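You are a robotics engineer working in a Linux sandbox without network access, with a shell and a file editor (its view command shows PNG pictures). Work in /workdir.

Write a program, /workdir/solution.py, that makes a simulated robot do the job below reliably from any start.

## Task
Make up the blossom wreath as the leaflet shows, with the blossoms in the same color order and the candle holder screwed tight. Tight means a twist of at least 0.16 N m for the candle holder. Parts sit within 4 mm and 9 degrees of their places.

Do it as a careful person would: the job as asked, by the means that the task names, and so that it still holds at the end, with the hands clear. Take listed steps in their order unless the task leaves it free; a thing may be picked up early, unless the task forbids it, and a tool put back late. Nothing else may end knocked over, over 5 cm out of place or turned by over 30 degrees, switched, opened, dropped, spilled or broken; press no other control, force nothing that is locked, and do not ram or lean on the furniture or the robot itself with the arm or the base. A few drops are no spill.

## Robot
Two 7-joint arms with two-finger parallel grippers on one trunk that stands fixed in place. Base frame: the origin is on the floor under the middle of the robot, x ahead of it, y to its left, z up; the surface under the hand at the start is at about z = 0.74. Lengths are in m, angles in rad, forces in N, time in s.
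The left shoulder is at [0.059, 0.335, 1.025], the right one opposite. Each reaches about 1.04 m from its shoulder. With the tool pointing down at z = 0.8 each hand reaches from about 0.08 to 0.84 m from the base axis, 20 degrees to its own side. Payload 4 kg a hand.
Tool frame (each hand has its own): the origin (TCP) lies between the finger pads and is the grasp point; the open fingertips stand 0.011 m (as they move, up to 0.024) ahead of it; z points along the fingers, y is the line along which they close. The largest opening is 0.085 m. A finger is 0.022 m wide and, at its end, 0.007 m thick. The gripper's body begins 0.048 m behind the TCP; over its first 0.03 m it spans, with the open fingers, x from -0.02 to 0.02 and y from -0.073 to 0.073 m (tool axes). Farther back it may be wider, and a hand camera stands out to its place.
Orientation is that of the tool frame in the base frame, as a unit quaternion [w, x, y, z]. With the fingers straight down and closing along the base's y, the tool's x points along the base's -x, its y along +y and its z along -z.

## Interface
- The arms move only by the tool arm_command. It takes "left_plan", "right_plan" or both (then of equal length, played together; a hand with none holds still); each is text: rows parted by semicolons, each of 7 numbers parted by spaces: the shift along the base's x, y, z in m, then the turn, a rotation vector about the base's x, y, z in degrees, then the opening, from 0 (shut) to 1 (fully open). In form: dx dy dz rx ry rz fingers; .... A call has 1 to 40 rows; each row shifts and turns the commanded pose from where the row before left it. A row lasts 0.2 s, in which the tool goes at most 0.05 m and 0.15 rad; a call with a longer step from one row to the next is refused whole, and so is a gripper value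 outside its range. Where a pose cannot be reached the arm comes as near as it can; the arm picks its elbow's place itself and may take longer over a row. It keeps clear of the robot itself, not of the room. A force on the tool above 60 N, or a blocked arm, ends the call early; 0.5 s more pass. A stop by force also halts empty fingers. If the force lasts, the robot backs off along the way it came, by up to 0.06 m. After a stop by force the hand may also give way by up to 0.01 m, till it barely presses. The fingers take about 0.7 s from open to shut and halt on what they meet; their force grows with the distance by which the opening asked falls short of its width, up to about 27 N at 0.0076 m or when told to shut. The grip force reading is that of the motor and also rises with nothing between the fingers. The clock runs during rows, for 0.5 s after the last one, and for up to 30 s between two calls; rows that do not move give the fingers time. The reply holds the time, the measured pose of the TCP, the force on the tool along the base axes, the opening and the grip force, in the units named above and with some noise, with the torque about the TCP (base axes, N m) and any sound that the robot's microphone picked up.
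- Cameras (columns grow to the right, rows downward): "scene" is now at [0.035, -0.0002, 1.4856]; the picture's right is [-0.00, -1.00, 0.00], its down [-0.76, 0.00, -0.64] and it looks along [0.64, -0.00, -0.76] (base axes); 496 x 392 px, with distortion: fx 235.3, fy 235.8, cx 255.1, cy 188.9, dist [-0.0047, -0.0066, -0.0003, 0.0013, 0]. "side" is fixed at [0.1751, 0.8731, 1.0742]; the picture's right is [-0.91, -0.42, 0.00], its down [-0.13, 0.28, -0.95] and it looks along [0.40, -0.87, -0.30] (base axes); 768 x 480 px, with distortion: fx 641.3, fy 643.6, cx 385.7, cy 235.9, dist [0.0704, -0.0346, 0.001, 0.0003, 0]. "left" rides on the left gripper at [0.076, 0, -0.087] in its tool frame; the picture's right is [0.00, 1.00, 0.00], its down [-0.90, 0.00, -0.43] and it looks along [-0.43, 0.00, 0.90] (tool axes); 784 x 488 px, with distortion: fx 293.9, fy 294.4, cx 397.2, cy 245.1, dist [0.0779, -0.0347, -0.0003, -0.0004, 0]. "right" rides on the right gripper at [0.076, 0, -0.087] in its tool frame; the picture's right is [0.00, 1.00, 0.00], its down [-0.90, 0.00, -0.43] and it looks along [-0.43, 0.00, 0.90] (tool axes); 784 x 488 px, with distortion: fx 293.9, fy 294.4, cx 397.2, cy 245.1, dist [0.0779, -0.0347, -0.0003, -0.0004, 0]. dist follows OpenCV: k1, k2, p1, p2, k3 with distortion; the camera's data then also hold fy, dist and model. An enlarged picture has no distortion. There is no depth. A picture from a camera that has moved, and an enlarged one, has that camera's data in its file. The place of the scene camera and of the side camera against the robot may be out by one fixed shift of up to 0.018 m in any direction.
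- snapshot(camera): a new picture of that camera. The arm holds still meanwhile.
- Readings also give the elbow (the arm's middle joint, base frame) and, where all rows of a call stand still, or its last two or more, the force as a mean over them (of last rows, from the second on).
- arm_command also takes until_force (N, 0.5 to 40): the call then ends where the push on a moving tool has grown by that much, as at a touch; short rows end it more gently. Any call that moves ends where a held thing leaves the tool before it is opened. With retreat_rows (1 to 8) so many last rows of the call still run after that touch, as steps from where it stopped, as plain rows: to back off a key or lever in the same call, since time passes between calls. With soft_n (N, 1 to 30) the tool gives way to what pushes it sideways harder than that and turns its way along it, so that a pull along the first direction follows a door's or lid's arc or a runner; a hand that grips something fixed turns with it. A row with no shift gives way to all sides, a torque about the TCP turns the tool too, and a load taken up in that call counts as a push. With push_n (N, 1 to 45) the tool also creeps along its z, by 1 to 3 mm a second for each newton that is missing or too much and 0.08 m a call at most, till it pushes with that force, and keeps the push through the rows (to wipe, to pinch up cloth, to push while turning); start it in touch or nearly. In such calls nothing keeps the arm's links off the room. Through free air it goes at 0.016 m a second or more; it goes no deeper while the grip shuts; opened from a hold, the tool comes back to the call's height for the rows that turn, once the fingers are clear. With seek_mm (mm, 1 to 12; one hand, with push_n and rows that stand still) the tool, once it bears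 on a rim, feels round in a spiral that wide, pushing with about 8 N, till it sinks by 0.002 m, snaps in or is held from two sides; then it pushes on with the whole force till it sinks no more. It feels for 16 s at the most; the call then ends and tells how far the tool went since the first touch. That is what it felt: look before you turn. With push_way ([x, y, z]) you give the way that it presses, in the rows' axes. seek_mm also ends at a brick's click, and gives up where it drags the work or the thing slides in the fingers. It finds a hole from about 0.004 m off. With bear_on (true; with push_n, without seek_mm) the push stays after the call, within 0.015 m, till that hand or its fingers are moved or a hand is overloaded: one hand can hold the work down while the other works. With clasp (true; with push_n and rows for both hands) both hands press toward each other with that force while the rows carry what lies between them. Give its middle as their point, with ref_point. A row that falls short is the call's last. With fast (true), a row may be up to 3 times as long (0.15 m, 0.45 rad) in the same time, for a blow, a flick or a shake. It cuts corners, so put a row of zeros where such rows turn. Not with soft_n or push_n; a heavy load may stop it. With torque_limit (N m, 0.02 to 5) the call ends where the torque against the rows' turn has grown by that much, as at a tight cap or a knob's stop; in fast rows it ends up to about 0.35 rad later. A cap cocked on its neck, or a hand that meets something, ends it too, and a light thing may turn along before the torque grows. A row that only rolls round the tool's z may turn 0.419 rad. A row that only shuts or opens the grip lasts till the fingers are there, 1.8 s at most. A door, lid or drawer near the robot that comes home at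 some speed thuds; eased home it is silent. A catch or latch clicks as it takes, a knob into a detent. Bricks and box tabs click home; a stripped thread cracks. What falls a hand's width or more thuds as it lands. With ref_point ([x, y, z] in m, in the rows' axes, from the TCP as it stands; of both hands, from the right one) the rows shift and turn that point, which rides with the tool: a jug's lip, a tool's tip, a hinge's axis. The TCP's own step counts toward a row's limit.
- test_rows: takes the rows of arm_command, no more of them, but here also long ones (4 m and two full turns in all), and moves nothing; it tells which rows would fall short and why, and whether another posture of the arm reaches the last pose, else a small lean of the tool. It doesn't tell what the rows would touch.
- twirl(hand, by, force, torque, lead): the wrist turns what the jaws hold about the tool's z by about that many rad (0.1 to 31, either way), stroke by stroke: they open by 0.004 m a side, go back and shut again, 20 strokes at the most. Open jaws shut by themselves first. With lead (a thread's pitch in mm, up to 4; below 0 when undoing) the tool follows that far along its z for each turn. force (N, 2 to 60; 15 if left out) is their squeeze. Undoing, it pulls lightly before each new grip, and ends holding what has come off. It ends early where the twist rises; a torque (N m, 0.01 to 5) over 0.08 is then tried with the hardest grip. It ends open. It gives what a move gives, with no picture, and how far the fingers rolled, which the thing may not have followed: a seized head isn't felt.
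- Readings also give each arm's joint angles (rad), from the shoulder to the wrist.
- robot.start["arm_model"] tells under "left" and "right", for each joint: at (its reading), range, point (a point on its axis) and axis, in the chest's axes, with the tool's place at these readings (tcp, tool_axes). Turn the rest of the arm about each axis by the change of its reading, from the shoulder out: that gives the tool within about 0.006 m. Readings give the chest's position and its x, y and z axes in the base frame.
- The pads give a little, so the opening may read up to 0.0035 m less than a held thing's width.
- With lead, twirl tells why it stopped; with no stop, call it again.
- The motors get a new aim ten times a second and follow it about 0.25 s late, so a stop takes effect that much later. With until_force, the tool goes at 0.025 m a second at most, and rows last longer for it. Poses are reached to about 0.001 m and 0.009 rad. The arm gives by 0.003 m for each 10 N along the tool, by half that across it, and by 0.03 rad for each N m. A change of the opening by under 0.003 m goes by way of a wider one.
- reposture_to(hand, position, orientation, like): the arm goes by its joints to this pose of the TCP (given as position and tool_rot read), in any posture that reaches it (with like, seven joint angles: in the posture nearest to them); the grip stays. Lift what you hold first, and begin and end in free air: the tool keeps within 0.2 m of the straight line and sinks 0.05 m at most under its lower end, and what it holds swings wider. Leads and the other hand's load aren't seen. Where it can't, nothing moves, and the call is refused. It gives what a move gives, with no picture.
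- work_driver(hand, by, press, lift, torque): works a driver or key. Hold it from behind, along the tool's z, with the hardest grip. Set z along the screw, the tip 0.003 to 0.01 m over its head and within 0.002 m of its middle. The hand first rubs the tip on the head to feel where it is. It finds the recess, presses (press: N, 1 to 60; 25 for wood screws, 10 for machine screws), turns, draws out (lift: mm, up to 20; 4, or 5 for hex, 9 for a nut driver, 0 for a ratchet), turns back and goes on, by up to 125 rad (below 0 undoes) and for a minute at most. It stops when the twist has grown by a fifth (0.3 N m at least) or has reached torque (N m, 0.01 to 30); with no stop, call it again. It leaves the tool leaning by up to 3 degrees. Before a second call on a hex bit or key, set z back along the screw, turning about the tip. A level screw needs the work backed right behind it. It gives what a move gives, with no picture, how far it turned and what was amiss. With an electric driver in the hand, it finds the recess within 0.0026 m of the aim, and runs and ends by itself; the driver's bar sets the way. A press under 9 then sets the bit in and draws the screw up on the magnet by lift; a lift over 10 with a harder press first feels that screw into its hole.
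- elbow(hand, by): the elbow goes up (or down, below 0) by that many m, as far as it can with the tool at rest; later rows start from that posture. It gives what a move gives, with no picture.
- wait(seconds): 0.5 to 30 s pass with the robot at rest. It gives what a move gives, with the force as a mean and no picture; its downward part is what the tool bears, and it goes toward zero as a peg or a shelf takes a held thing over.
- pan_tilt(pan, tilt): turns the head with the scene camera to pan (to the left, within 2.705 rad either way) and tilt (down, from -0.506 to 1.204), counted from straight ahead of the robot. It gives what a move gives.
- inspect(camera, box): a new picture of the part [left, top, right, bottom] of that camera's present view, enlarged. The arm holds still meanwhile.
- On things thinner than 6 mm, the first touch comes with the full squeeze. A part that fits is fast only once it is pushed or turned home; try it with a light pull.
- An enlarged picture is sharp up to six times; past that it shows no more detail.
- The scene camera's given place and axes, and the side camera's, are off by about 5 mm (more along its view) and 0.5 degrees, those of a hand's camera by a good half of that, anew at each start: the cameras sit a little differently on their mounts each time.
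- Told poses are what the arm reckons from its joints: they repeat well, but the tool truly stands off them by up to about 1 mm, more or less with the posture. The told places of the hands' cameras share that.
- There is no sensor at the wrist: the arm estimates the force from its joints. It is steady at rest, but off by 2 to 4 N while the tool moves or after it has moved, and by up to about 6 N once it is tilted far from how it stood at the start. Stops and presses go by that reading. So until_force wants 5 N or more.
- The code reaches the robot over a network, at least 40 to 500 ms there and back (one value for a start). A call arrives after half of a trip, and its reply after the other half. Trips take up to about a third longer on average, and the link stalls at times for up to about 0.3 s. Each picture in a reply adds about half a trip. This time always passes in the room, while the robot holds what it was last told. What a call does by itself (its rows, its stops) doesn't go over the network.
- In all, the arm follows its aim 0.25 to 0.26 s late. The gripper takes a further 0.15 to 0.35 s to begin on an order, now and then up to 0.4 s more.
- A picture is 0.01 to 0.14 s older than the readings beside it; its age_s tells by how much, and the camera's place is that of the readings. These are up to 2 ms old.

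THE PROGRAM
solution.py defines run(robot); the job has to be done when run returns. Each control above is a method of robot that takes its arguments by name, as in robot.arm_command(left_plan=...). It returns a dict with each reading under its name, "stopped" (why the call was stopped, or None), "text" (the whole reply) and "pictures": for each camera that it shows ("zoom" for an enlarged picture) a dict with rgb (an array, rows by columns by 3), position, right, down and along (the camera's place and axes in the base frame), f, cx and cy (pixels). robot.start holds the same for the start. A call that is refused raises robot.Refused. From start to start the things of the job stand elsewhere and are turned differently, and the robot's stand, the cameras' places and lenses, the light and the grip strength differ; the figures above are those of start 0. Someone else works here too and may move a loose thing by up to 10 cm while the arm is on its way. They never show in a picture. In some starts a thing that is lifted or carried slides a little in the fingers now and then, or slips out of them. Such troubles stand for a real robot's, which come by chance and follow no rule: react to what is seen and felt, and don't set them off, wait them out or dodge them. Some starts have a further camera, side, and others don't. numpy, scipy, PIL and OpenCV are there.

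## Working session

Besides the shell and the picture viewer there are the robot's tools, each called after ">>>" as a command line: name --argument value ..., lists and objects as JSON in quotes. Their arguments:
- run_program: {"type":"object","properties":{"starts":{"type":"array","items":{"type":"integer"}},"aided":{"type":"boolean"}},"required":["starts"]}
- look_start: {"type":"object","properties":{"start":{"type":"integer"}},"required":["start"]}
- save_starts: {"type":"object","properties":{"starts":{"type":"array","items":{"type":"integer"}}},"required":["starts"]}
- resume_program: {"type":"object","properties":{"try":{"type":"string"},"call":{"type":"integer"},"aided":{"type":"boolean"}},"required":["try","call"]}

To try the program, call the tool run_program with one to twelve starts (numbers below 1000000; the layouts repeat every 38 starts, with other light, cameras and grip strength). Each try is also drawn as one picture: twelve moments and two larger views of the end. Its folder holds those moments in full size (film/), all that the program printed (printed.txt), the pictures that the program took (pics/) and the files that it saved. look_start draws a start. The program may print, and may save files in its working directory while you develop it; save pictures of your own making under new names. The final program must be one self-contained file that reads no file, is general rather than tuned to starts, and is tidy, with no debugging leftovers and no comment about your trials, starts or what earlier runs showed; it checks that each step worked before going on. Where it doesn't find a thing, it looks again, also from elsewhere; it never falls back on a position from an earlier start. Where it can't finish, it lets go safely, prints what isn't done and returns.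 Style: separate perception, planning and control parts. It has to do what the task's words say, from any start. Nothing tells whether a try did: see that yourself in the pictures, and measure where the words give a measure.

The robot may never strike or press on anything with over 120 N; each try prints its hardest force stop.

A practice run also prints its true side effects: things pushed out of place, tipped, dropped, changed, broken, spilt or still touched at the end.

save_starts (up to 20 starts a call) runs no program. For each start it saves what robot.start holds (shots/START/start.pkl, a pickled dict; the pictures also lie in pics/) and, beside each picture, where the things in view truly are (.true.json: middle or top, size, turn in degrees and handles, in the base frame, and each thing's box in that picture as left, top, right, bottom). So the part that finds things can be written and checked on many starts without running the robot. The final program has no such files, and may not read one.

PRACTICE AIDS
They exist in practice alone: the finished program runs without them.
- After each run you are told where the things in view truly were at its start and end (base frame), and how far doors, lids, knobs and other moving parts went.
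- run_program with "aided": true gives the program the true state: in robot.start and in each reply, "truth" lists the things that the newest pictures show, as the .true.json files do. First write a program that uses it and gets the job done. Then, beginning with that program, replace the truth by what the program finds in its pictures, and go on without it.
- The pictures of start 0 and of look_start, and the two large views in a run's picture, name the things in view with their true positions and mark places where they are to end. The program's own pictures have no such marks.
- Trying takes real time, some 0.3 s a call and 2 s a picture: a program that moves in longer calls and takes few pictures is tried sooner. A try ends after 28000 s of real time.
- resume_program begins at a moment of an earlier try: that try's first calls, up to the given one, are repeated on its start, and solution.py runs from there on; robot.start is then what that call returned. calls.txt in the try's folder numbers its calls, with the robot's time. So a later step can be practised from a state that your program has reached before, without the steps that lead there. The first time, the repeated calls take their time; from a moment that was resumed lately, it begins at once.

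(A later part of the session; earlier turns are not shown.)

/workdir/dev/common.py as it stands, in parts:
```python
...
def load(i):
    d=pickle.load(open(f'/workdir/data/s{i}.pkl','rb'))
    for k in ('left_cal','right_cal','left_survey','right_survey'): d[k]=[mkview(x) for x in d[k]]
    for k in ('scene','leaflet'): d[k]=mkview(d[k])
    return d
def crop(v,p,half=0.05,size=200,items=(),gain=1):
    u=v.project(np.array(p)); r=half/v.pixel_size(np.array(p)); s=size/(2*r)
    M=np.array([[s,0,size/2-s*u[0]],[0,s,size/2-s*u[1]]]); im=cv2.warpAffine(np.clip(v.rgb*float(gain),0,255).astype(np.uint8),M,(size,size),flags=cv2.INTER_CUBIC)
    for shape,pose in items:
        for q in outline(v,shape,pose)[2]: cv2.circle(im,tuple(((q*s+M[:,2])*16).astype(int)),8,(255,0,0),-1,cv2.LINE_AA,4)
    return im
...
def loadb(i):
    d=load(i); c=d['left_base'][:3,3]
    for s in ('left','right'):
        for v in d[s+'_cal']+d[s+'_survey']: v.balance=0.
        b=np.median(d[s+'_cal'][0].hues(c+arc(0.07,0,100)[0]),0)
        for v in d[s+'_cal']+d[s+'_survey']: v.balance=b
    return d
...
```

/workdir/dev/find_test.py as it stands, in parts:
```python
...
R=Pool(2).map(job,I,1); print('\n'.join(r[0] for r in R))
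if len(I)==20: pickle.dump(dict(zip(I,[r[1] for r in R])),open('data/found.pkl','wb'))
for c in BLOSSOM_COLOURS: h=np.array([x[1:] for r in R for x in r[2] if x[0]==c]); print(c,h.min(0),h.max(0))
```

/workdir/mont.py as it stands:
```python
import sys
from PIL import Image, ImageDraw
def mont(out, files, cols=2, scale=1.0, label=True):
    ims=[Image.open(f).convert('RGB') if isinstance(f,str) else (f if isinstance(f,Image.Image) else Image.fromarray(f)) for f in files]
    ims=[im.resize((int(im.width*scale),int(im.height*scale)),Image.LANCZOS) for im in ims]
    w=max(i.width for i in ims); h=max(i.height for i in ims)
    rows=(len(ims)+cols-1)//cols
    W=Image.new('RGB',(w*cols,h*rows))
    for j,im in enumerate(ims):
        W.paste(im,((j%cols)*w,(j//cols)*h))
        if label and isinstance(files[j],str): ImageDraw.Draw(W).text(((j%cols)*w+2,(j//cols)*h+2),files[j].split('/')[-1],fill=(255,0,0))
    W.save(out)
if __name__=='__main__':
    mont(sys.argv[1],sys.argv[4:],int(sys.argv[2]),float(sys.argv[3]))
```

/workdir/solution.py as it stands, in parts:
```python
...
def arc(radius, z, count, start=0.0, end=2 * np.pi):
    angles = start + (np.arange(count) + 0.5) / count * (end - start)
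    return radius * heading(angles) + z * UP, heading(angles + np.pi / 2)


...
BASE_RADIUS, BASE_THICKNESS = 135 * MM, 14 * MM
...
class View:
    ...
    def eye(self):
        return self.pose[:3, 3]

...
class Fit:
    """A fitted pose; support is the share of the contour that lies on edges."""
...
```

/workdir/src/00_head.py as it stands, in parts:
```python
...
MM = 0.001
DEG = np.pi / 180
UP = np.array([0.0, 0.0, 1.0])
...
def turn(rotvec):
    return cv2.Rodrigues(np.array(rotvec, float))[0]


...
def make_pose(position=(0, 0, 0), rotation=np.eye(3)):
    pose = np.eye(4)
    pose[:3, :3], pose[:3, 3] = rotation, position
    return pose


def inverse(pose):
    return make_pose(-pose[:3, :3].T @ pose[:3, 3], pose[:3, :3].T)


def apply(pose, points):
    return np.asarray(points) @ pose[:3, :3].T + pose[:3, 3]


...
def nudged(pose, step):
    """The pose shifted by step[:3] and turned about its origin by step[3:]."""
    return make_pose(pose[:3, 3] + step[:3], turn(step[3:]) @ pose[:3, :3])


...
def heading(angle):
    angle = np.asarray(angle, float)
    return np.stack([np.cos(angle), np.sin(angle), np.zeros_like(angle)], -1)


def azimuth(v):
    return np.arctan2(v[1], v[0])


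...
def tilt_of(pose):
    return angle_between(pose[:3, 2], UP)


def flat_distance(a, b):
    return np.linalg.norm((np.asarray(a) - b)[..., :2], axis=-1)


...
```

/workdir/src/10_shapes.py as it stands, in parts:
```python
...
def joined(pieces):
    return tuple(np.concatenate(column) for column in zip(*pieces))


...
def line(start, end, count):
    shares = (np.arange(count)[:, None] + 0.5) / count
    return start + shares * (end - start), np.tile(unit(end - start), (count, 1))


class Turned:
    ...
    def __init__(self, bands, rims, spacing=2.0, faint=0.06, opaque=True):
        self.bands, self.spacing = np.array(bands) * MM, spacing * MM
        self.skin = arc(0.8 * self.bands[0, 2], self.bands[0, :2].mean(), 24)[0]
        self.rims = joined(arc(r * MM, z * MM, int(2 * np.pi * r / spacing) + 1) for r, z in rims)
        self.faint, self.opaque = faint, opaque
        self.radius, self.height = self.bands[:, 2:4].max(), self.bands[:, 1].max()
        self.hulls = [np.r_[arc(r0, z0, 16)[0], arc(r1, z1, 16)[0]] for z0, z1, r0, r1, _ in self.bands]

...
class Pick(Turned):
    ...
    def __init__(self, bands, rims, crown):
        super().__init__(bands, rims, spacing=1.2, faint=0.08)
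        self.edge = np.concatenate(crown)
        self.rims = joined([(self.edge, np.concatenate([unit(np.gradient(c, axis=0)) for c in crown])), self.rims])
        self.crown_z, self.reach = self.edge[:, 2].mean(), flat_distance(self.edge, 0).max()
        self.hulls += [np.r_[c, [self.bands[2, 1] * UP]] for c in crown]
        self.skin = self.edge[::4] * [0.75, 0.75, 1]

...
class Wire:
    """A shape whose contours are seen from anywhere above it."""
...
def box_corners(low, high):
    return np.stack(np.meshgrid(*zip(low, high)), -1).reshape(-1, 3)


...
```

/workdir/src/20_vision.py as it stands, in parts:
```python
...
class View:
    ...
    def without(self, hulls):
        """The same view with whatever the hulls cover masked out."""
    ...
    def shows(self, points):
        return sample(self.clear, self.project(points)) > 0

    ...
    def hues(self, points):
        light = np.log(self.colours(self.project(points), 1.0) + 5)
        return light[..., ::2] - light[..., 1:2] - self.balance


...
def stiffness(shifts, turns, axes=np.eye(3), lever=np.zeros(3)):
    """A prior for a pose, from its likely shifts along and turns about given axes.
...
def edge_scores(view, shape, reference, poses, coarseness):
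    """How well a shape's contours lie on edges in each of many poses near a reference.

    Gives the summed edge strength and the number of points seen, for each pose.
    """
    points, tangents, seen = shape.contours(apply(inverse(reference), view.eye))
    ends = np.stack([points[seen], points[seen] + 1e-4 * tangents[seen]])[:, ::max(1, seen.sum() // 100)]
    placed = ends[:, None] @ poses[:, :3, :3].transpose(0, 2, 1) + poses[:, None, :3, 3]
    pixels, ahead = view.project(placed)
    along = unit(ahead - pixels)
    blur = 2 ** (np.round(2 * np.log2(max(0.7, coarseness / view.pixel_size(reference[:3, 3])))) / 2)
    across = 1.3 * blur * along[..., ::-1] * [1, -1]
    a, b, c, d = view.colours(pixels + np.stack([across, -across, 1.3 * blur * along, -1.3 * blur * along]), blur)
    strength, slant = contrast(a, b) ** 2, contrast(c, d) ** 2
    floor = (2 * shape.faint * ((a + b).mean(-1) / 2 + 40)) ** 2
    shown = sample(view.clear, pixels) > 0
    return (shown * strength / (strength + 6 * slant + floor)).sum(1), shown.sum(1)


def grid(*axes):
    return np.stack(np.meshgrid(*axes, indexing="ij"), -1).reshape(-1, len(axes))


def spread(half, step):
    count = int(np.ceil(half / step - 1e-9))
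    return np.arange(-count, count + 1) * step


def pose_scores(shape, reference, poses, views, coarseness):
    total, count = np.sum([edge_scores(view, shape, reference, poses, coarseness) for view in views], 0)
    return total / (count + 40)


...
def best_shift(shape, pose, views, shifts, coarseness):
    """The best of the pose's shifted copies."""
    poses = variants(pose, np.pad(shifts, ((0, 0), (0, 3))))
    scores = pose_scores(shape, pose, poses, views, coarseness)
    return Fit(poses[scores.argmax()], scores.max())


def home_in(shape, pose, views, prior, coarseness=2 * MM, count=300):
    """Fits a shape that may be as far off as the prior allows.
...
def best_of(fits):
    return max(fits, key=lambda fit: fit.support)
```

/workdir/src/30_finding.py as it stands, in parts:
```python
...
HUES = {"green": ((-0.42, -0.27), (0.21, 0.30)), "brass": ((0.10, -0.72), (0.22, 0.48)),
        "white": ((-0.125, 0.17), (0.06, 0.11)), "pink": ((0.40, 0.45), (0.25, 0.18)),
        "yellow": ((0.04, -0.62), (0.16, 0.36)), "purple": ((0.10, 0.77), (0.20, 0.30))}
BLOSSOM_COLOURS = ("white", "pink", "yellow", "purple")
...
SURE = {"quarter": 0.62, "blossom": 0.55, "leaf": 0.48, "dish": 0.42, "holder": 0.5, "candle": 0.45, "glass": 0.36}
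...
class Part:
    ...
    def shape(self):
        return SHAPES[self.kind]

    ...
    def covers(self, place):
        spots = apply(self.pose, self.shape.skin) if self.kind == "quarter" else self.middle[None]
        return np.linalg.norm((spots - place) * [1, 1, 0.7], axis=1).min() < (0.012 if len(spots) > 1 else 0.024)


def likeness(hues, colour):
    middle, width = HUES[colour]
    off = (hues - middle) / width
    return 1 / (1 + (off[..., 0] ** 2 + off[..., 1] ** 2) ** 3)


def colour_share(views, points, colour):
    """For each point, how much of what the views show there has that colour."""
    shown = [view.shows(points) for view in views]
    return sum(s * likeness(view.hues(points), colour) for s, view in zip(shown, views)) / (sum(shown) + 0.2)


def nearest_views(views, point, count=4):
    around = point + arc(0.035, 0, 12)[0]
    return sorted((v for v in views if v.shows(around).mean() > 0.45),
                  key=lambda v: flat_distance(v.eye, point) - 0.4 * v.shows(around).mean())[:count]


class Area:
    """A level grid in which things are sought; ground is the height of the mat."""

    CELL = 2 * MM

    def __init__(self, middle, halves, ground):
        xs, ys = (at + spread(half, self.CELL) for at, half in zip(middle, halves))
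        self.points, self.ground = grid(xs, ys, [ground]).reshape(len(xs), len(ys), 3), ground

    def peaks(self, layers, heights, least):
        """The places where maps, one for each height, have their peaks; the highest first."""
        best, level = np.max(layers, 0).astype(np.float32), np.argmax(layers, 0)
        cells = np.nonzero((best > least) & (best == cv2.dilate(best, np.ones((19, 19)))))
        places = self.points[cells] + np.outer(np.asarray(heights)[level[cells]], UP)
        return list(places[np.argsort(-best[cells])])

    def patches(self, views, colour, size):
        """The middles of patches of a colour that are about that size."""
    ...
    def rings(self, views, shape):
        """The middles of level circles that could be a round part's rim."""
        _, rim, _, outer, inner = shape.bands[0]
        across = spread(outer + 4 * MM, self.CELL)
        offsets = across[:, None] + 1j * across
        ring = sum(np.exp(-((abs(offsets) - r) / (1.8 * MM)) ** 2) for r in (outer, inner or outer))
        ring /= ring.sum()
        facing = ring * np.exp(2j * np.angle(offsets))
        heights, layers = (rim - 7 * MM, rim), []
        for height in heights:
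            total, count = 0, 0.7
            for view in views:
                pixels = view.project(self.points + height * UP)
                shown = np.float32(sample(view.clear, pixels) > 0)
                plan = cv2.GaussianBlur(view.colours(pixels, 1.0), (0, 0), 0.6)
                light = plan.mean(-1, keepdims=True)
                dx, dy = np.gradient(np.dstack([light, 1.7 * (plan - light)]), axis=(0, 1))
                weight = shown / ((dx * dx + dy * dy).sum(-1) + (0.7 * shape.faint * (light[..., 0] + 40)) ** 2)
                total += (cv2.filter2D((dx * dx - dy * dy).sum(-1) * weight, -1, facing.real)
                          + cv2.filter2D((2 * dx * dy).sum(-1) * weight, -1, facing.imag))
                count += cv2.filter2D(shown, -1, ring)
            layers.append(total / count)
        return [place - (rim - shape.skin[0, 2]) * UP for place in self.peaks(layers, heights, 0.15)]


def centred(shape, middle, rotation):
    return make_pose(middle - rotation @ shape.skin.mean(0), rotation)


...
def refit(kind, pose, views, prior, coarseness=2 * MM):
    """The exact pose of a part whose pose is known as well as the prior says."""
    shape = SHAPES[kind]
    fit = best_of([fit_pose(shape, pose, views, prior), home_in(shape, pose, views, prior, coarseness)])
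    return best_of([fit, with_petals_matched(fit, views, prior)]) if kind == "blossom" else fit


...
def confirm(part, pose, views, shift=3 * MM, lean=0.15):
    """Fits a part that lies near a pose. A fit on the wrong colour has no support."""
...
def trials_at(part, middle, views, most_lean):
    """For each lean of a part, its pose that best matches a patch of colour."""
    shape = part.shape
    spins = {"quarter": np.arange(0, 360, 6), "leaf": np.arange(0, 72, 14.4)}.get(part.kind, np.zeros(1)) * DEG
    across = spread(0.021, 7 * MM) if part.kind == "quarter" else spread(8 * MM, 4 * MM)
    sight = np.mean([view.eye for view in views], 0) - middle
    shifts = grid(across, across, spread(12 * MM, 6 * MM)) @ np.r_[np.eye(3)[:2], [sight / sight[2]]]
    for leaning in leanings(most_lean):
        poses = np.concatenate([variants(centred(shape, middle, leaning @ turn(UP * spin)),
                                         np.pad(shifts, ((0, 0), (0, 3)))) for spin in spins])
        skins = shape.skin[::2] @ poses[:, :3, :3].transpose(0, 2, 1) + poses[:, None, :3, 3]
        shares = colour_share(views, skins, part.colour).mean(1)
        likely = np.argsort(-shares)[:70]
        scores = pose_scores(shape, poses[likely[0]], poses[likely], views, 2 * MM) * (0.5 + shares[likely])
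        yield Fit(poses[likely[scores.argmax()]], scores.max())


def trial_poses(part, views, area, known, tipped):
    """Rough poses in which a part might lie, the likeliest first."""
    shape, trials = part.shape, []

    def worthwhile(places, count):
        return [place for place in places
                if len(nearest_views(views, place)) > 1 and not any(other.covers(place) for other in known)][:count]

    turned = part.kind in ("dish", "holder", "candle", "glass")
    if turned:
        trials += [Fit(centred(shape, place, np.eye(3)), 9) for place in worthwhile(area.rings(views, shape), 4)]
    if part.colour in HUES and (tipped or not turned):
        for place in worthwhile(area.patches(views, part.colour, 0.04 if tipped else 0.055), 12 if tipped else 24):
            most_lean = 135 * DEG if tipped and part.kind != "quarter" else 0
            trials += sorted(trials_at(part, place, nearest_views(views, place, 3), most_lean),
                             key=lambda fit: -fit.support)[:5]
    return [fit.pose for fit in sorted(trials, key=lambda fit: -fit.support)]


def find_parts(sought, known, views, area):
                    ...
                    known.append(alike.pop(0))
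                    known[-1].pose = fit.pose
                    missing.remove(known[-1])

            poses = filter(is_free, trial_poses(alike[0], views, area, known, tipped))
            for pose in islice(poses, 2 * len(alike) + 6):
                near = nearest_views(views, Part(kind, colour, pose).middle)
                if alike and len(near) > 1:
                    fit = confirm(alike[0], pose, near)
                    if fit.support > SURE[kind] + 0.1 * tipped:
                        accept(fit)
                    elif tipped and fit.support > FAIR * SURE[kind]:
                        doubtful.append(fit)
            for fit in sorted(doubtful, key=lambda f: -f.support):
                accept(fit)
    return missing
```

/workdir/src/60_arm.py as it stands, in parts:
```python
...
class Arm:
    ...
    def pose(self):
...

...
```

View /workdir/v/a.png

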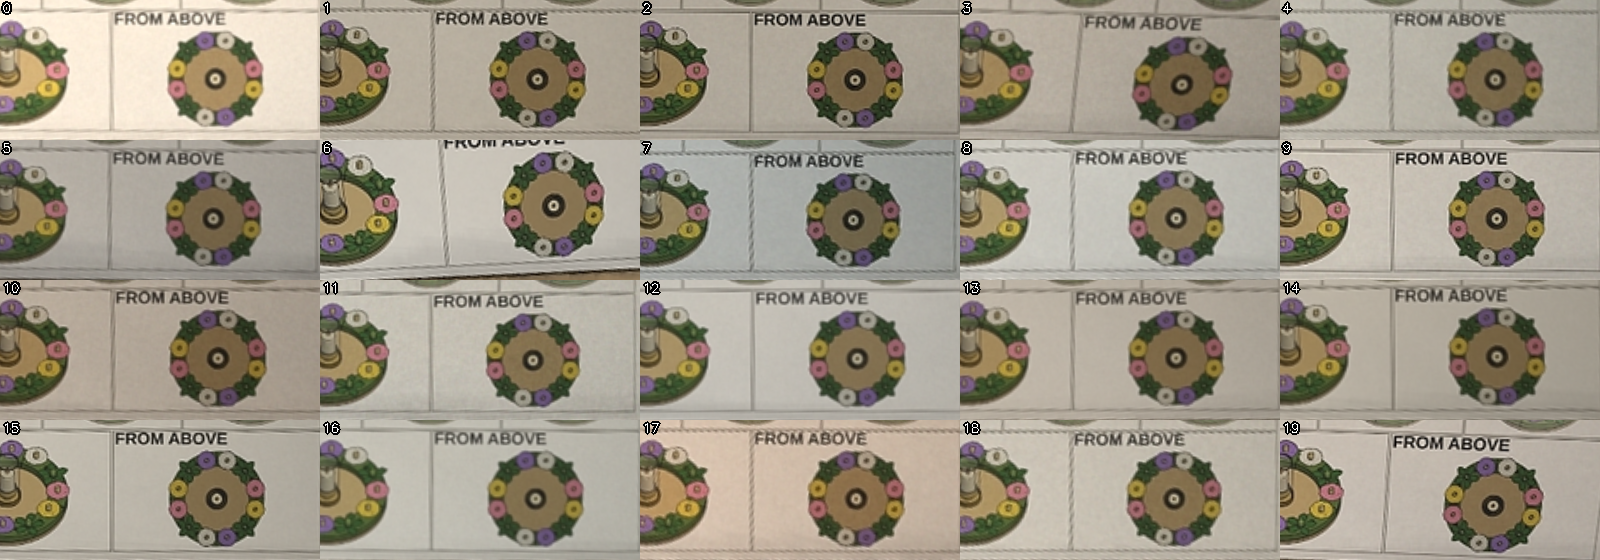

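```bash
cd /workdir && cat > src/35_leaflet.py <<'E'
# =============================================================================
# Perception: the leaflet
# =============================================================================

# An A3 sheet that leans back by 30 degrees; the origin is the middle of its lower edge.
LEAFLET_CORNERS = np.array([[0, 0.21, 0], [0, -0.21, 0], [0, -0.21, 0.297], [0, 0.21, 0.297]])
LEAFLET = Wire([line(a, b, 25) for a, b in zip(LEAFLET_CORNERS, np.roll(LEAFLET_CORNERS, -1, 0))],
               [box_corners((-0.003, -0.213, z), (0.01, 0.213, z + 0.01)) for z in np.arange(0, 0.295, 0.01)])
LEAFLET_LEAN = turn([0, 30 * DEG, 0])
# Its picture of the wreath from above: the middle, and the radius on which the picks stand.
PLAN_MIDDLE, PLAN_RADIUS = np.array([0, -0.1265, 0.044]), 0.028
EYELET_ANGLES = (15 + 30 * np.arange(12)) * DEG


def find_leaflet(scene, views, base):
    """The leaflet's pose behind the base, from the scene camera's view and the hands' views."""
    start = make_pose(base[:3, 3] - 16 * MM * UP, LEAFLET_LEAN)
    shifts = grid(np.arange(0.13, 0.34, 0.008), spread(0.3, 0.008), [0])
    trials = sorted((best_shift(LEAFLET, nudged(start, np.r_[0, 0, 0, UP * yaw]), [scene], shifts, 5 * MM)
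                     for yaw in spread(21 * DEG, 3 * DEG)), key=lambda fit: -fit.support)
    prior = stiffness((0.012, 0.012, MM), (0.003, 0.01, 0.04))
    fits = [home_in(LEAFLET, trial.pose, views, prior, 5 * MM) for trial in trials[:3]]
    return best_of(fits + [Fit(trials[0].pose, min(trials[0].support, 0.3))])


def read_eyelet_colours(view, leaflet):
    """The colour of the pick in each eyelet, anticlockwise from a seam, or None if it can't be read."""
    names = ("green",) + BLOSSOM_COLOURS
    onto_sheet = np.array([[0, 0, 1], [0, 1, 0], [0, 0, 0]])
    spots = (PLAN_RADIUS * heading(EYELET_ANGLES)[:, None] + arc(3.6 * MM, 0, 12)[0]) @ onto_sheet + PLAN_MIDDLE
    places = apply(leaflet, spots + grid([0], spread(0.024, MM), spread(0.024, MM))[:, None, None])
    paper = np.median(view.hues(apply(leaflet, PLAN_MIDDLE + arc(0.048, 0, 60)[0] @ onto_sheet)), 0)
    expected = np.array([HUES[name][0] for name in names]) - HUES["white"][0] + paper
    misses = np.linalg.norm(view.hues(places)[..., None, :] - expected, axis=-1).mean(2)
    is_leaf = np.arange(12) % 3 == 1
    best = np.where(is_leaf, misses[..., 0], misses[..., 1:].min(-1)).sum(1).argmin()
    colours = [names[k] for k in misses[best].argmin(1)]
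    whole = colours[1::3] == ["green"] * 4 and all(colours.count(name) == 2 for name in BLOSSOM_COLOURS)
    return colours if whole and view.shows(places[best]).all() else None
E
python - <<'E'
s=open('src/30_finding.py').read()
s=s.replace('''        trials += [Fit(centred(shape, place, np.eye(3)), 9) for place in worthwhile(area.rings(views, shape), 4)]
    if part.colour in HUES and (tipped or not turned):
        for place in worthwhile(area.patches(views, part.colour, 0.04 if tipped else 0.055), 12 if tipped else 24):
''','''        trials += [best_shift(shape, centred(shape, place, np.eye(3)), nearest_views(views, place),
                              grid(*[spread(2 * MM, 2 * MM)] * 3), 1.5 * MM)
                   for place in worthwhile(area.rings(views, shape), 24)]
    if part.colour in HUES and (tipped or not turned):
        places = worthwhile(area.patches(views, part.colour, 0.04 if tipped else 0.055), 12 if tipped else 24)
        if tipped and part.kind == "blossom":
            places += worthwhile(area.patches(views, "green", 0.018), 6)
        for place in places:
''')
s=s.replace('''else spread(8 * MM, 4 * MM)
    sight''','''else spread(12 * MM, 4 * MM)
    sight''').replace("likely = np.argsort(-shares)[:70]","likely = np.argsort(-shares)[:70 if shares.max() > 0.3 else 350]")
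open('src/30_finding.py','w').write(s)
E
cat > dev/t.py <<'E'
exec(open('dev/common.py').read())
L={}
for i in range(20):
    d=loadb(i); c=d['left_base'][:3,3]; W=d['scene']; Z=d['leaflet']; W.balance=Z.balance=0.; t=time.time()
    V=d['left_survey'][:4]+d['right_survey'][:4]; f=find_leaflet(W,V,d['left_base']); L[i]=f.pose
    R=[read_eyelet_colours(v,f.pose) for v in [Z]+V[4:6]]
    print(i,round(f.support,2),(f.pose[:3,3]-c).round(3),Rotation.from_matrix(f.pose[:3,:3]).as_euler('ZYX',degrees=True).round(0),[r and ''.join(x[2] for x in r) for r in R],round(time.time()-t))
pickle.dump(L,open('data/leaflet.pkl','wb'))
E
python dev/t.py; python dev/find_test.py 0 11 | head -2
```

```text
0 0.84 [ 0.212  0.035 -0.016] [-5. 30. -0.] ['relneirelnei', 'relneirelnei', None] 4
1 0.78 [ 0.21   0.033 -0.017] [ 6. 30.  0.] ['relneirelnei', None, None] 3
2 0.8 [ 0.199  0.053 -0.017] [-5. 30.  0.] ['relneirelnei', 'relneirelnei', None] 3
3 0.88 [ 0.178 -0.106 -0.017] [-2. 30. -0.] ['relneirelnei', None, 'relneirelnei'] 3
4 0.76 [ 0.207 -0.051 -0.018] [10. 30. -0.] ['relneirelnei', None, None] 3
5 0.65 [ 0.163 -0.001 -0.016] [ 0. 30. -0.] ['relneirelnei', 'relneirelnei', 'relneirelnei'] 3
6 0.81 [ 0.166  0.071 -0.016] [-1. 30.  0.] ['relneirelnei', 'relneirelnei', 'relneirelnei'] 3
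7 0.9 [ 0.201 -0.094 -0.017] [ 5. 30.  0.] ['relneirelnei', None, 'relneirelnei'] 3
8 0.71 [ 0.198 -0.02  -0.016] [-4. 30. -0.] ['relneirelnei', 'relneirelnei', 'relneirelnei'] 3
9 0.88 [ 0.194 -0.006 -0.016] [-5. 30. -0.] ['relneirelnei', 'relneirelnei', 'relneirelnei'] 3
10 0.68 [ 0.188 -0.021 -0.017] [ 6. 30.  0.] ['relneirelnei', 'relneirelnei', 'relneirelnei'] 3
11 0.53 [ 0.15   0.049 -0.014] [-0. 30. -0.] ['relneirelnei', None, None] 3
12 0.77 [ 0.186  0.025 -0.015] [ 4. 29. -0.] ['relneirelnei', 'relneirelnei', None] 4
13 0.61 [ 0.209 -0.012 -0.016] [-8. 30.  0.] ['relneirelnei', 'relneirelnei', 'relneirelnei'] 3
14 0.83 [ 0.19  -0.097 -0.017] [-4. 30. -0.] ['relneirelnei', None, 'relneirelnei'] 3
15 0.71 [ 0.193 -0.05  -0.016] [ 0. 30.  0.] ['relneirelnei', None, 'relneirelnei'] 3
16 0.7 [ 0.195  0.018 -0.018] [-2. 30.  0.] ['relneirelnei', 'relneirelnei', 'relneirelnei'] 4
17 0.82 [ 0.181 -0.004 -0.017] [-3. 30.  0.] ['relneirelnei', 'relneirelnei', 'relneirelnei'] 3
18 0.81 [ 0.21   0.021 -0.017] [ 2. 30.  0.] ['relneirelnei', None, None] 3
19 0.81 [ 0.195 -0.052 -0.017] [-7. 30. -0.] ['relneirelnei', None, 'relneirelnei'] 3
0|qu 87 86 86 87|di 65|ho 67|ca 69|gl 59|ye 78 79|pi 80 81|pu 76 75|wh 75 MISS|le 69 70 72 56/50 66s
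11|qu 80 79 78 79|di 52|ho 57|ca 66|gl 45|ye 69 69|pi 66 68|pu 70 63/6|wh 76 70|le 61 59 64 57 22s
```

```bash
cd /workdir && cat > dev/t.py <<'E'
exec(open('dev/common.py').read())
F=pickle.load(open('data/found.pkl','rb'))[0]; known=[Part(*f) for f in F if f[2] is not None]
d=loadb(0); c=d['left_base'][:3,3]; V=d['left_survey']+d['right_survey']; A=Area(c,(0.3,0.56),c[2]-BASE_THICKNESS); p=Part('blossom','white'); t=np.array(d['start'][13]['centre']); print(d['start'][13])
print([(q-t).round(3) for q in A.patches(V,'green',0.018) if not any(k.covers(q) for k in known)][:12])
ims=[]
for T in trial_poses(p,V,A,known,True)[:8]:
    m=Part('blossom','',T).middle; vs=nearest_views(V,m); f=refit('blossom',T,vs,stiffness(0.003,0.15,lever=T[:3,2]*0.032)); sk=apply(f.pose,p.shape.skin)
    print((m-t).round(3),round(f.support,2),round(tilt_of(f.pose)/DEG),np.median(np.concatenate([v.hues(sk) for v in vs]),0))
E
python dev/t.py
```

```text
{'name': 'blossom pick', 'centre': [0.375, -0.328, 0.759], 'size': [0.051, 0.053, 0.044], 'yaw': -123.0, 'tilt': 64, 'foot_top_z': [0.717, 0.801]}
[array([0.005, 0.001, 0.003]), array([0.409, 0.475, 0.033]), array([0.407, 0.429, 0.003]), array([0.391, 0.315, 0.013]), array([0.393, 0.271, 0.003]), array([0.413, 0.311, 0.043]), array([0.147, 0.189, 0.013]), array([0.099, 0.183, 0.013]), array([0.265, 0.627, 0.033]), array([0.139, 0.161, 0.013]), array([0.203, 0.779, 0.023]), array([ 0.463,  0.299, -0.007])]
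[0.389 0.4   0.009] 0.16 131 [-0.1038  0.2141]
[ 0.389  0.405 -0.003] 0.19 112 [-0.0869  0.1984]
[ 0.418  0.602 -0.013] 0.17 111 [-0.101   0.2088]
[ 0.428  0.611 -0.001] 0.22 108 [-0.1061  0.2121]
[0.393 0.401 0.003] 0.16 100 [-0.1019  0.2119]
[0.395 0.835 0.023] 0.14 14 [-0.1311  0.2496]
[0.393 0.833 0.035] 0.14 86 [-0.1308  0.2501]
[ 0.429  0.613 -0.007] 0.22 134 [-0.1067  0.2104]
```

```bash
cd /workdir && python - <<'E'
s=open('src/30_finding.py').read()
s=s.replace('''    """A level grid in which things are sought; ground is the height of the mat."""''','''    """A level grid on the mat over which things are sought, leaving out the leaflet."""''')
s=s.replace('''    def __init__(self, middle, halves, ground):''','''    def __init__(self, middle, halves, ground, leaflet):''')
s=s.replace("self.points, self.ground = grid(xs, ys, [ground]).reshape(len(xs), len(ys), 3), ground","self.points, self.leaflet = grid(xs, ys, [ground]).reshape(len(xs), len(ys), 3), leaflet")
s=s.replace('''        return list(places[np.argsort(-best[cells])])
''','''        places = places[np.argsort(-best[cells])]
        behind, aside, _ = apply(inverse(self.leaflet), places).T
        return list(places[(behind < -0.01) | (abs(aside) > 0.215)])
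''')
s=s.replace('''        scores = pose_scores(shape, poses[likely[0]], poses[likely], views, 2 * MM) * (0.5 + shares[likely])
        yield Fit(poses[likely[scores.argmax()]], scores.max())
''','''        scores = pose_scores(shape, poses[likely[0]], poses[likely], views, 2 * MM) * (0.8 + 0.3 * shares[likely])
        yield Fit(poses[likely[scores.argmax()]], scores.max())
''')
open('src/30_finding.py','w').write(s)
E
sed -i "s/c\[2\]-BASE_THICKNESS)/c[2]-BASE_THICKNESS,pickle.load(open('data\/leaflet.pkl','rb'))[i])/" dev/find_test.py;  python dev/find_test.py | cut -c1-140 | grep -n "MISS\|/[2-9][0-9]\| [23][0-9][ |/]\|^[wpy]"
```

```text
1:0|qu 87 86 86 87|di 65|ho 67|ca 69|gl 59|ye 78 79|pi 80 81|pu 76 75|wh 75 MISS|le 69 70 72 56/50 82s
2:1|qu 79 78 79 80|di 52/9|ho 69|ca 59|gl 61|ye 74 74|pi 72 77|pu 78 45/53|wh 74 77|le 64 63 69 65 44s
3:2|qu 84 82 87 86|di 57|ho 64|ca 72|gl 58|ye 72 69/52|pi 64 79|pu 66 76|wh 62 62|le 61 60 69 62 65s
6:5|qu 89 87 88 85|di 52/9|ho 67|ca 63|gl 62|ye 76 78|pi 73 65|pu 69 76|wh 73 MISS|le 68 71 64 64 79s
7:6|qu 89 86 90 90|di 60|ho 57/56|ca 71|gl 52|ye 76 69|pi 70 71/52|pu 70 69|wh 66 65|le 68 64 65 59/38 89s
9:8|qu 77 75 78 79|di 62|ho 55|ca 68|gl 59|ye 72 76|pi 74 73/42|pu 69 71|wh 68 66|le 67/11 67 60 59/14 40s
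11:10|qu 89 89 88 82|di 63|ho 64|ca 71|gl 65|ye 73 75|pi 72 77|pu 76 75|wh 74 76|le 61 69 69 59/50 49s
14:13|qu 83 85 81 84|di 68|ho 69|ca 71|gl 63|ye 73 69|pi 74 70|pu 67 46/52|wh 68 68|le 63 64 62 62 47s
15:14|qu 88 85 87 88|di 59|ho 61/56|ca 74|gl 64|ye 79 78|pi 75 82|pu 74 79|wh 74 78|le 70 72 75 67 54s
20:19|qu 88 89 90 91|di 62|ho 60|ca 74|gl 62|ye 75 51|pi 80 68|pu 76 77|wh 78 72|le 65 64 69 67/36 126s
21:white [-0.1416  0.1534] [-0.1242  0.2096]
22:pink [0.295  0.4113] [0.3789 0.4521]
23:yellow [-0.0123 -0.609 ] [ 0.0417 -0.4554]
24:purple [0.0638 0.69  ] [0.1149 0.7693]
```

```bash
cd /workdir && cat > dev/t.py <<'E'
exec(open('dev/common.py').read())
ims=[]
for i,j in ((0,13),(5,7)):
  F=pickle.load(open('data/found.pkl','rb'))[i]; known=[Part(*f) for f in F if f[2] is not None]
  d=loadb(i); c=d['left_base'][:3,3]; V=d['left_survey']+d['right_survey']; A=Area(c,(0.3,0.56),c[2]-BASE_THICKNESS,pickle.load(open('data/leaflet.pkl','rb'))[i]); p=Part('blossom','white'); t=np.array(d['start'][j]['centre']); print([(k.middle-t).round(3) for k in known if k.colour=='white'])
  for tipped in (False,True):
   for T in trial_poses(p,V,A,known,tipped)[:3+2*tipped]:
    m=Part('blossom','',T).middle; vs=nearest_views(V,m); f=refit('blossom',T,vs,stiffness(0.003,0.15,lever=T[:3,2]*0.032)); sk=apply(f.pose,p.shape.skin)
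    print((m-t).round(3),round(f.support,2),round(tilt_of(f.pose)/DEG),np.median(np.concatenate([v.hues(sk) for v in vs]),0))
    ims.append(crop(vs[0],m,0.04,160,[(p.shape,f.pose)],1.5))
mont('v/a.png',ims,8)
E
python dev/t.py
```

```text
[array([0.219, 0.558, 0.018]), array([0.122, 0.009, 0.023])]
[0.4   0.837 0.017] 0.13 10 [-0.1324  0.247 ]
[ 0.418 -0.08   0.009] 0.15 27 [-0.1973  0.2251]
[0.253 0.961 0.037] 0.12 7 [-0.1543  0.2791]
[0.267 0.941 0.037] 0.31 122 [0.011  0.0077]
[0.141 0.937 0.043] 0.3 121 [0.0038 0.0108]
[0.273 0.949 0.031] 0.31 123 [-0.1479  0.2727]
[0.14  0.945 0.031] 0.29 121 [0.0025 0.0093]
[0.16  0.945 0.031] 0.28 58 [0.0047 0.0141]
[array([ 0.378,  0.599, -0.002]), array([ 0.008, -0.089,  0.011])]
[-0.006 -0.005 -0.006] 0.51 1 [-0.1363  0.189 ]
[0.354 0.797 0.006] 0.16 13 [-0.7442  0.2703]
[-0.056  0.324  0.044] 0.16 7 [-0.0807  0.1779]
[-0.007 -0.01  -0.018] 0.17 136 [-0.1431  0.1688]
[-0.007 -0.01  -0.018] 0.18 44 [-0.1408  0.1758]
[-0.002 -0.007 -0.006] 0.33 17 [-0.1378  0.197 ]
[-0.004 -0.009 -0.012] 0.15 34 [-0.1441  0.1691]
[ 0.006 -0.007 -0.006] 0.18 47 [-0.1414  0.1608]
```

View /workdir/v/a.png

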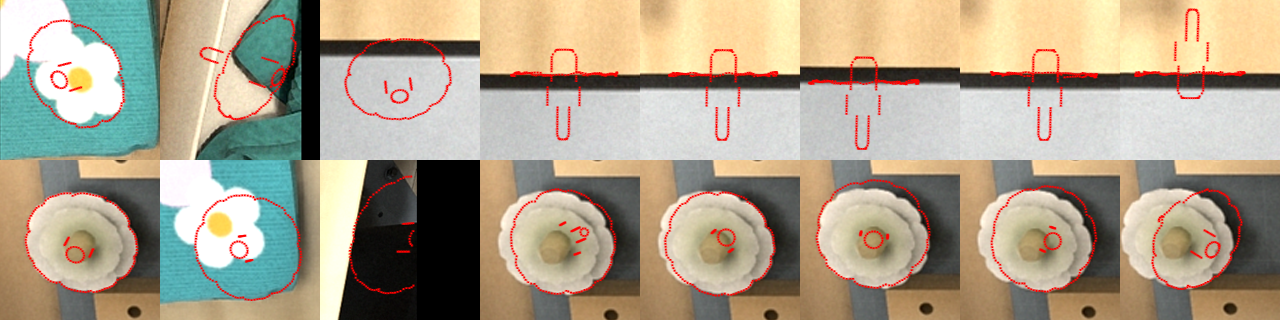

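```bash
cd /workdir && python - <<'E'
s=open('src/20_vision.py').read()
s=s.replace('''    return (shown * strength / (strength + 6 * slant + floor)).sum(1), shown.sum(1)
''','''    hits = shown * strength / (strength + 6 * slant + floor)
    one_way = abs((hits * (along[..., 0] + 1j * along[..., 1]) ** 2).sum(1))
    return hits.sum(1) - 0.6 * one_way, shown.sum(1)
''').replace('''    Gives the summed edge strength and the number of points seen, for each pose.
''','''    Gives the summed edge strength and the number of points seen, for each pose.
    Edges that all run one way count for less.
''')
open('src/20_vision.py','w').write(s)
s=open('src/10_shapes.py').read()
s=s.replace('''        self.rims = joined(arc(r * MM''','''        self.rim_z, self.rim_radii = self.bands[0, 1], [r for r in self.bands[0, 3:] if r]
        self.rims = joined(arc(r * MM''')
s=s.replace('''        self.crown_z, self.reach = self.edge[:, 2].mean(), flat_distance(self.edge, 0).max()
''','''        self.rim_z, self.rim_radii = self.edge[:, 2].mean(), [flat_distance(self.edge, 0).mean()]
        self.reach = flat_distance(self.edge, 0).max()
''').replace("self.crown_z","self.rim_z")
open('src/10_shapes.py','w').write(s)
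s=open('src/30_finding.py').read()
s=s.replace('''        _, rim, _, outer, inner = shape.bands[0]
        across = spread(outer + 4 * MM, self.CELL)
''','''        across = spread(max(shape.rim_radii) + 4 * MM, self.CELL)
''').replace("for r in (outer, inner or outer))","for r in shape.rim_radii)").replace("(rim - 7 * MM, rim), []","shape.rim_z + np.array([-7, 0, 14]) * MM, []").replace("place - (rim - shape.skin[0, 2]) * UP","place - (shape.rim_z - shape.skin[:, 2].mean()) * UP")
s=s.replace('''    turned = part.kind in ("dish", "holder", "candle", "glass")
    if turned:
        trials += [best_shift(shape, centred(shape, place, np.eye(3)), nearest_views(views, place),
                              grid(*[spread(2 * MM, 2 * MM)] * 3), 1.5 * MM)
                   for place in worthwhile(area.rings(views, shape), 24)]
    if part.colour in HUES and (tipped or not turned):
        places = worthwhile(area.patches(views, part.colour, 0.04 if tipped else 0.055), 12 if tipped else 24)
        if tipped and part.kind == "blossom":
            places += worthwhile(area.patches(views, "green", 0.018), 6)
''','''    has_rim = part.kind not in ("quarter", "leaf")
    for place in worthwhile(area.rings(views, shape), 24) if has_rim else ():
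        pose, near = centred(shape, place, np.eye(3)), nearest_views(views, place)
        if part.kind != "blossom" or colour_share(near, apply(pose, shape.skin), part.colour).mean() > 0.15:
            trials.append(best_shift(shape, pose, near, grid(*[spread(2 * MM, 2 * MM)] * 3), 1.5 * MM))
    if part.colour in HUES and (tipped or not has_rim):
        places = worthwhile(area.patches(views, part.colour, 0.04 if tipped else 0.055), 8 if tipped else 24)
        if tipped and part.kind == "blossom":
            places += worthwhile(area.patches(views, "green", 0.018), 4)
''')
s=s.replace('''                    fit = confirm(alike[0], pose, near)
''','''                    fit = confirm(alike[0], pose, near)
                    if 0.5 < fit.support / SURE[kind] < 1.2:
                        fit = best_of([fit, confirm(alike[0], fit.pose, near, 5 * MM, 0.2)])
''')
open('src/30_finding.py','w').write(s)
E
python dev/find_test.py | cut -c1-140 | grep -n "MISS\|/[2-9][0-9]\| [23][0-9][ |/]"
```

```text
1:0|qu 87 86 86 87|di 65|ho 67|ca 70|gl 59|ye 78 79|pi 81 80|pu 76 75|wh 75 MISS|le 69 70 72 57/50 94s
2:1|qu 79 78 79 80|di 51/8|ho 69|ca 60|gl 61|ye 75 74|pi 72 77|pu 78 45/53|wh 77 74|le 64 63 69 65 53s
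3:2|qu 82 87 84 86|di 56|ho 64|ca 72|gl 58|ye 73 69/52|pi 64 79|pu 66 76|wh 62 62|le 61 60 69 62 67s
7:6|qu 89 85 90 90|di 60|ho MISS|ca 72|gl 52|ye 75 69|pi 70 71/52|pu 70 69|wh 66 65|le 68 65 65 58/38 40s
9:8|qu 77 75 78 79|di 62|ho 55|ca 68|gl 59|ye 72 76|pi 74 73/42|pu 71 69|wh 68 66|le 66/11 67 60 59/14 23s
11:10|qu 89 89 88 82|di 63|ho 64|ca 71|gl 65|ye 73 75|pi 72 77|pu 76 75|wh 74 76|le 61 69 69 MISS 46s
14:13|qu 83 85 81 84|di 68|ho 69|ca 71|gl 63|ye 74 69|pi 74 70|pu 67 46/52|wh 68 68|le 63 64 63 62 46s
15:14|qu 88 85 87 88|di 60|ho MISS|ca 74|gl 64|ye 79 78|pi 82 75|pu 74 79|wh 74 78|le 69 75 72 67 47s
20:19|qu 88 89 90 91|di 62|ho 60|ca 74|gl 62|ye 75 51|pi 80 68|pu 76 77|wh 78 72|le 65 64 69 67/36 89s
```

```bash
cd /workdir && cat > dev/tip_test.py <<'E'
exec(open('dev/common.py').read())
from multiprocessing import Pool
def job(a):
  i,kind,col,t=a
  F=pickle.load(open('data/found.pkl','rb'))[i]; known=[Part(*f) for f in F if f[2] is not None and tilt_of(f[2])<0.5]
  d=loadb(i); c=d['left_base'][:3,3]; V=d['left_survey']+d['right_survey']; A=Area(c,(0.3,0.56),c[2]-BASE_THICKNESS,pickle.load(open('data/leaflet.pkl','rb'))[i]); p=Part(kind,col); t=np.array(d['start'][t]['centre'] if np.isscalar(t) else t)
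  t0=time.time(); TT=trial_poses(p,V,A,known,True); s=f'{i} {kind} {col} {time.time()-t0:.0f}s n{len(TT)}:'; n=0
  for r,T in enumerate(TT):
    m=Part(kind,'',T).middle
    if np.linalg.norm(m-t)<0.04 and n<6:
        n+=1; f=confirm(p,T,nearest_views(V,m)); s+=f' #{r}({tilt_of(T)/DEG:.0f},{azimuth(T[:3,2])/DEG:.0f},z{(m[2]-c[2])*1000:.0f})->{f.support*100:.0f}'
  return s
C=[(0,'leaf','green',15),(0,'blossom','white',13),(1,'blossom','purple',8),(6,'holder','brass',(0.265,0.025,0.758)),(14,'holder','brass',(0.205,0.017,0.758)),(10,'leaf','green',15),(13,'blossom','purple',8),(19,'leaf','green',6),(6,'leaf','green',15),(6,'blossom','pink',5)]
print('\n'.join(Pool(2).map(job,C,1)))
E
python dev/tip_test.py
```

```text
0 leaf green 16s n40: #0(45,30,z0)->57 #1(45,-0,z0)->56 #2(135,-150,z0)->21 #5(68,6,z0)->57 #6(67,30,z0)->53
0 blossom white 22s n62: #6(68,174,z-12)->21 #8(90,-175,z6)->19 #9(45,180,z-12)->18 #12(68,-66,z0)->14 #14(90,-90,z-12)->19
1 blossom purple 13s n25: #0(45,-90,z2)->45 #1(135,90,z2)->26 #2(112,-66,z-10)->18 #3(23,-90,z2)->26 #4(45,-60,z0)->45 #5(23,-90,z0)->27
6 holder brass 18s n64: #6(45,-30,z8)->16 #7(23,-141,z8)->19 #9(45,30,z8)->18 #10(45,-60,z8)->19 #13(68,-18,z8)->18 #16(0,0,z8)->17
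14 holder brass 19s n64: #2(45,-30,z-2)->19 #4(45,30,z-2)->19 #7(45,-90,z-2)->19 #8(23,-39,z-2)->19 #9(45,-0,z-2)->19 #15(0,0,z8)->18
10 leaf green 17s n40:
13 blossom purple 17s n25: #0(45,-0,z-6)->46 #1(90,-5,z-6)->0 #2(45,-0,z-10)->46 #3(90,-5,z-4)->0 #4(45,30,z0)->46 #5(135,180,z-6)->16
19 leaf green 12s n40: #0(45,-90,z-2)->67 #1(68,-90,z16)->25 #2(23,-90,z4)->67 #3(135,90,z-2)->30 #4(0,0,z16)->67
6 leaf green 15s n40: #0(23,-39,z4)->59 #2(23,-90,z-2)->59 #3(45,-60,z4)->59 #4(45,-30,z4)->59 #5(23,13,z-2)->0
6 blossom pink 17s n26: #0(45,30,z8)->71 #1(135,-150,z8)->50 #2(45,60,z8)->71 #3(135,-120,z8)->50 #4(67,30,z8)->71 #5(0,0,z9)->36
```

```bash
cd /workdir && python - <<'E'
s=open('src/30_finding.py').read()
s=s.replace("likely = np.argsort(-shares)[:70 if shares.max() > 0.3 else 350]","likely = np.argsort(-shares)[:len(shifts)]")
s=s.replace('''        places = worthwhile(area.patches(views, part.colour, 0.04 if tipped else 0.055), 8 if tipped else 24)
        if tipped and part.kind == "blossom":
            places += worthwhile(area.patches(views, "green", 0.018), 4)
''','''        rest = [view.without(hull for other in known if other.kind != "glass" for hull in other.hulls) for view in views]
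        places = worthwhile(area.patches(rest, part.colour, 0.04 if tipped else 0.055), 6 if tipped else 16)
        if tipped and part.kind == "blossom":
            places += worthwhile(area.patches(rest, "green", 0.018), 3)
''')
open('src/30_finding.py','w').write(s)
E
python dev/tip_test.py | cut -c1-150 | head -7
```

```text
0 leaf green 8s n10: #0(45,30,z0)->57 #1(45,-0,z0)->56 #3(135,-150,z-6)->18 #4(67,30,z6)->56 #5(135,180,z0)->21
0 blossom white 24s n47: #7(68,174,z-12)->21 #12(90,-175,z6)->19 #13(45,180,z-12)->18 #14(68,-66,z0)->14 #15(90,-90,z-12)->19
1 blossom purple 17s n20: #0(45,-90,z2)->45 #1(135,90,z2)->26 #2(112,-66,z-10)->18 #3(23,-90,z2)->26 #4(45,-60,z0)->45 #5(23,-90,z0)->27
6 holder brass 10s n44: #0(45,-30,z8)->16 #1(23,-141,z8)->19 #3(45,30,z8)->18 #4(45,-60,z8)->19 #5(68,-18,z8)->18 #6(0,0,z8)->17
14 holder brass 12s n49: #0(45,-30,z-2)->19 #1(45,30,z-2)->19 #3(45,-90,z-2)->19 #5(23,-39,z-2)->19 #6(45,-0,z-2)->19 #10(0,0,z8)->18
10 leaf green 4s n5: #0(45,30,z6)->59 #1(135,-150,z-12)->18 #2(45,-0,z0)->59 #3(45,60,z0)->59 #4(67,30,z6)->59
13 blossom purple 15s n20: #0(45,-0,z-6)->46 #1(90,-5,z-6)->0 #2(45,-0,z-10)->46 #3(90,-5,z-4)->0 #4(45,30,z0)->46 #5(135,180,z-6)->16
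```

```bash
cd /workdir && cat > dev/t.py <<'E'
exec(open('dev/common.py').read())
ims=[]
for i,t,col in ((6,(0.265,0.025,0.758),'brass'),(14,(0.205,0.017,0.758),'brass'),(0,(0.375, -0.328, 0.759),'green')):
  d=loadb(i); t=np.array(t); c=d['left_base'][:3,3]; V=d['left_survey']+d['right_survey']; A=Area(t,(0.08,0.08),c[2]-BASE_THICKNESS,pickle.load(open('data/leaflet.pkl','rb'))[i])
  print([(q-t).round(3) for q in A.patches(V,col,0.04 if i else 0.018)])
  for v in nearest_views(V,t,2):
    ims.append(crop(v,t,0.05,200)); l=np.log(cv2.GaussianBlur(v.rgb,(0,0),1)+5.); h=l[...,::2]-l[...,1:2]-v.balance; w=copy(v); w.rgb=np.dstack([likeness(h,col)*255]*3); ims.append(crop(w,t,0.05,200))
mont('v/a.png',ims,8)
E
python dev/t.py
```

```text
[array([ 0.006, -0.002,  0.014]), array([0.08 , 0.08 , 0.034])]
[array([ 0.012, -0.004,  0.024])]
[array([ 0.002, -0.002, -0.007]), array([0.054, 0.08 , 0.023]), array([0.028, 0.08 , 0.013])]
```

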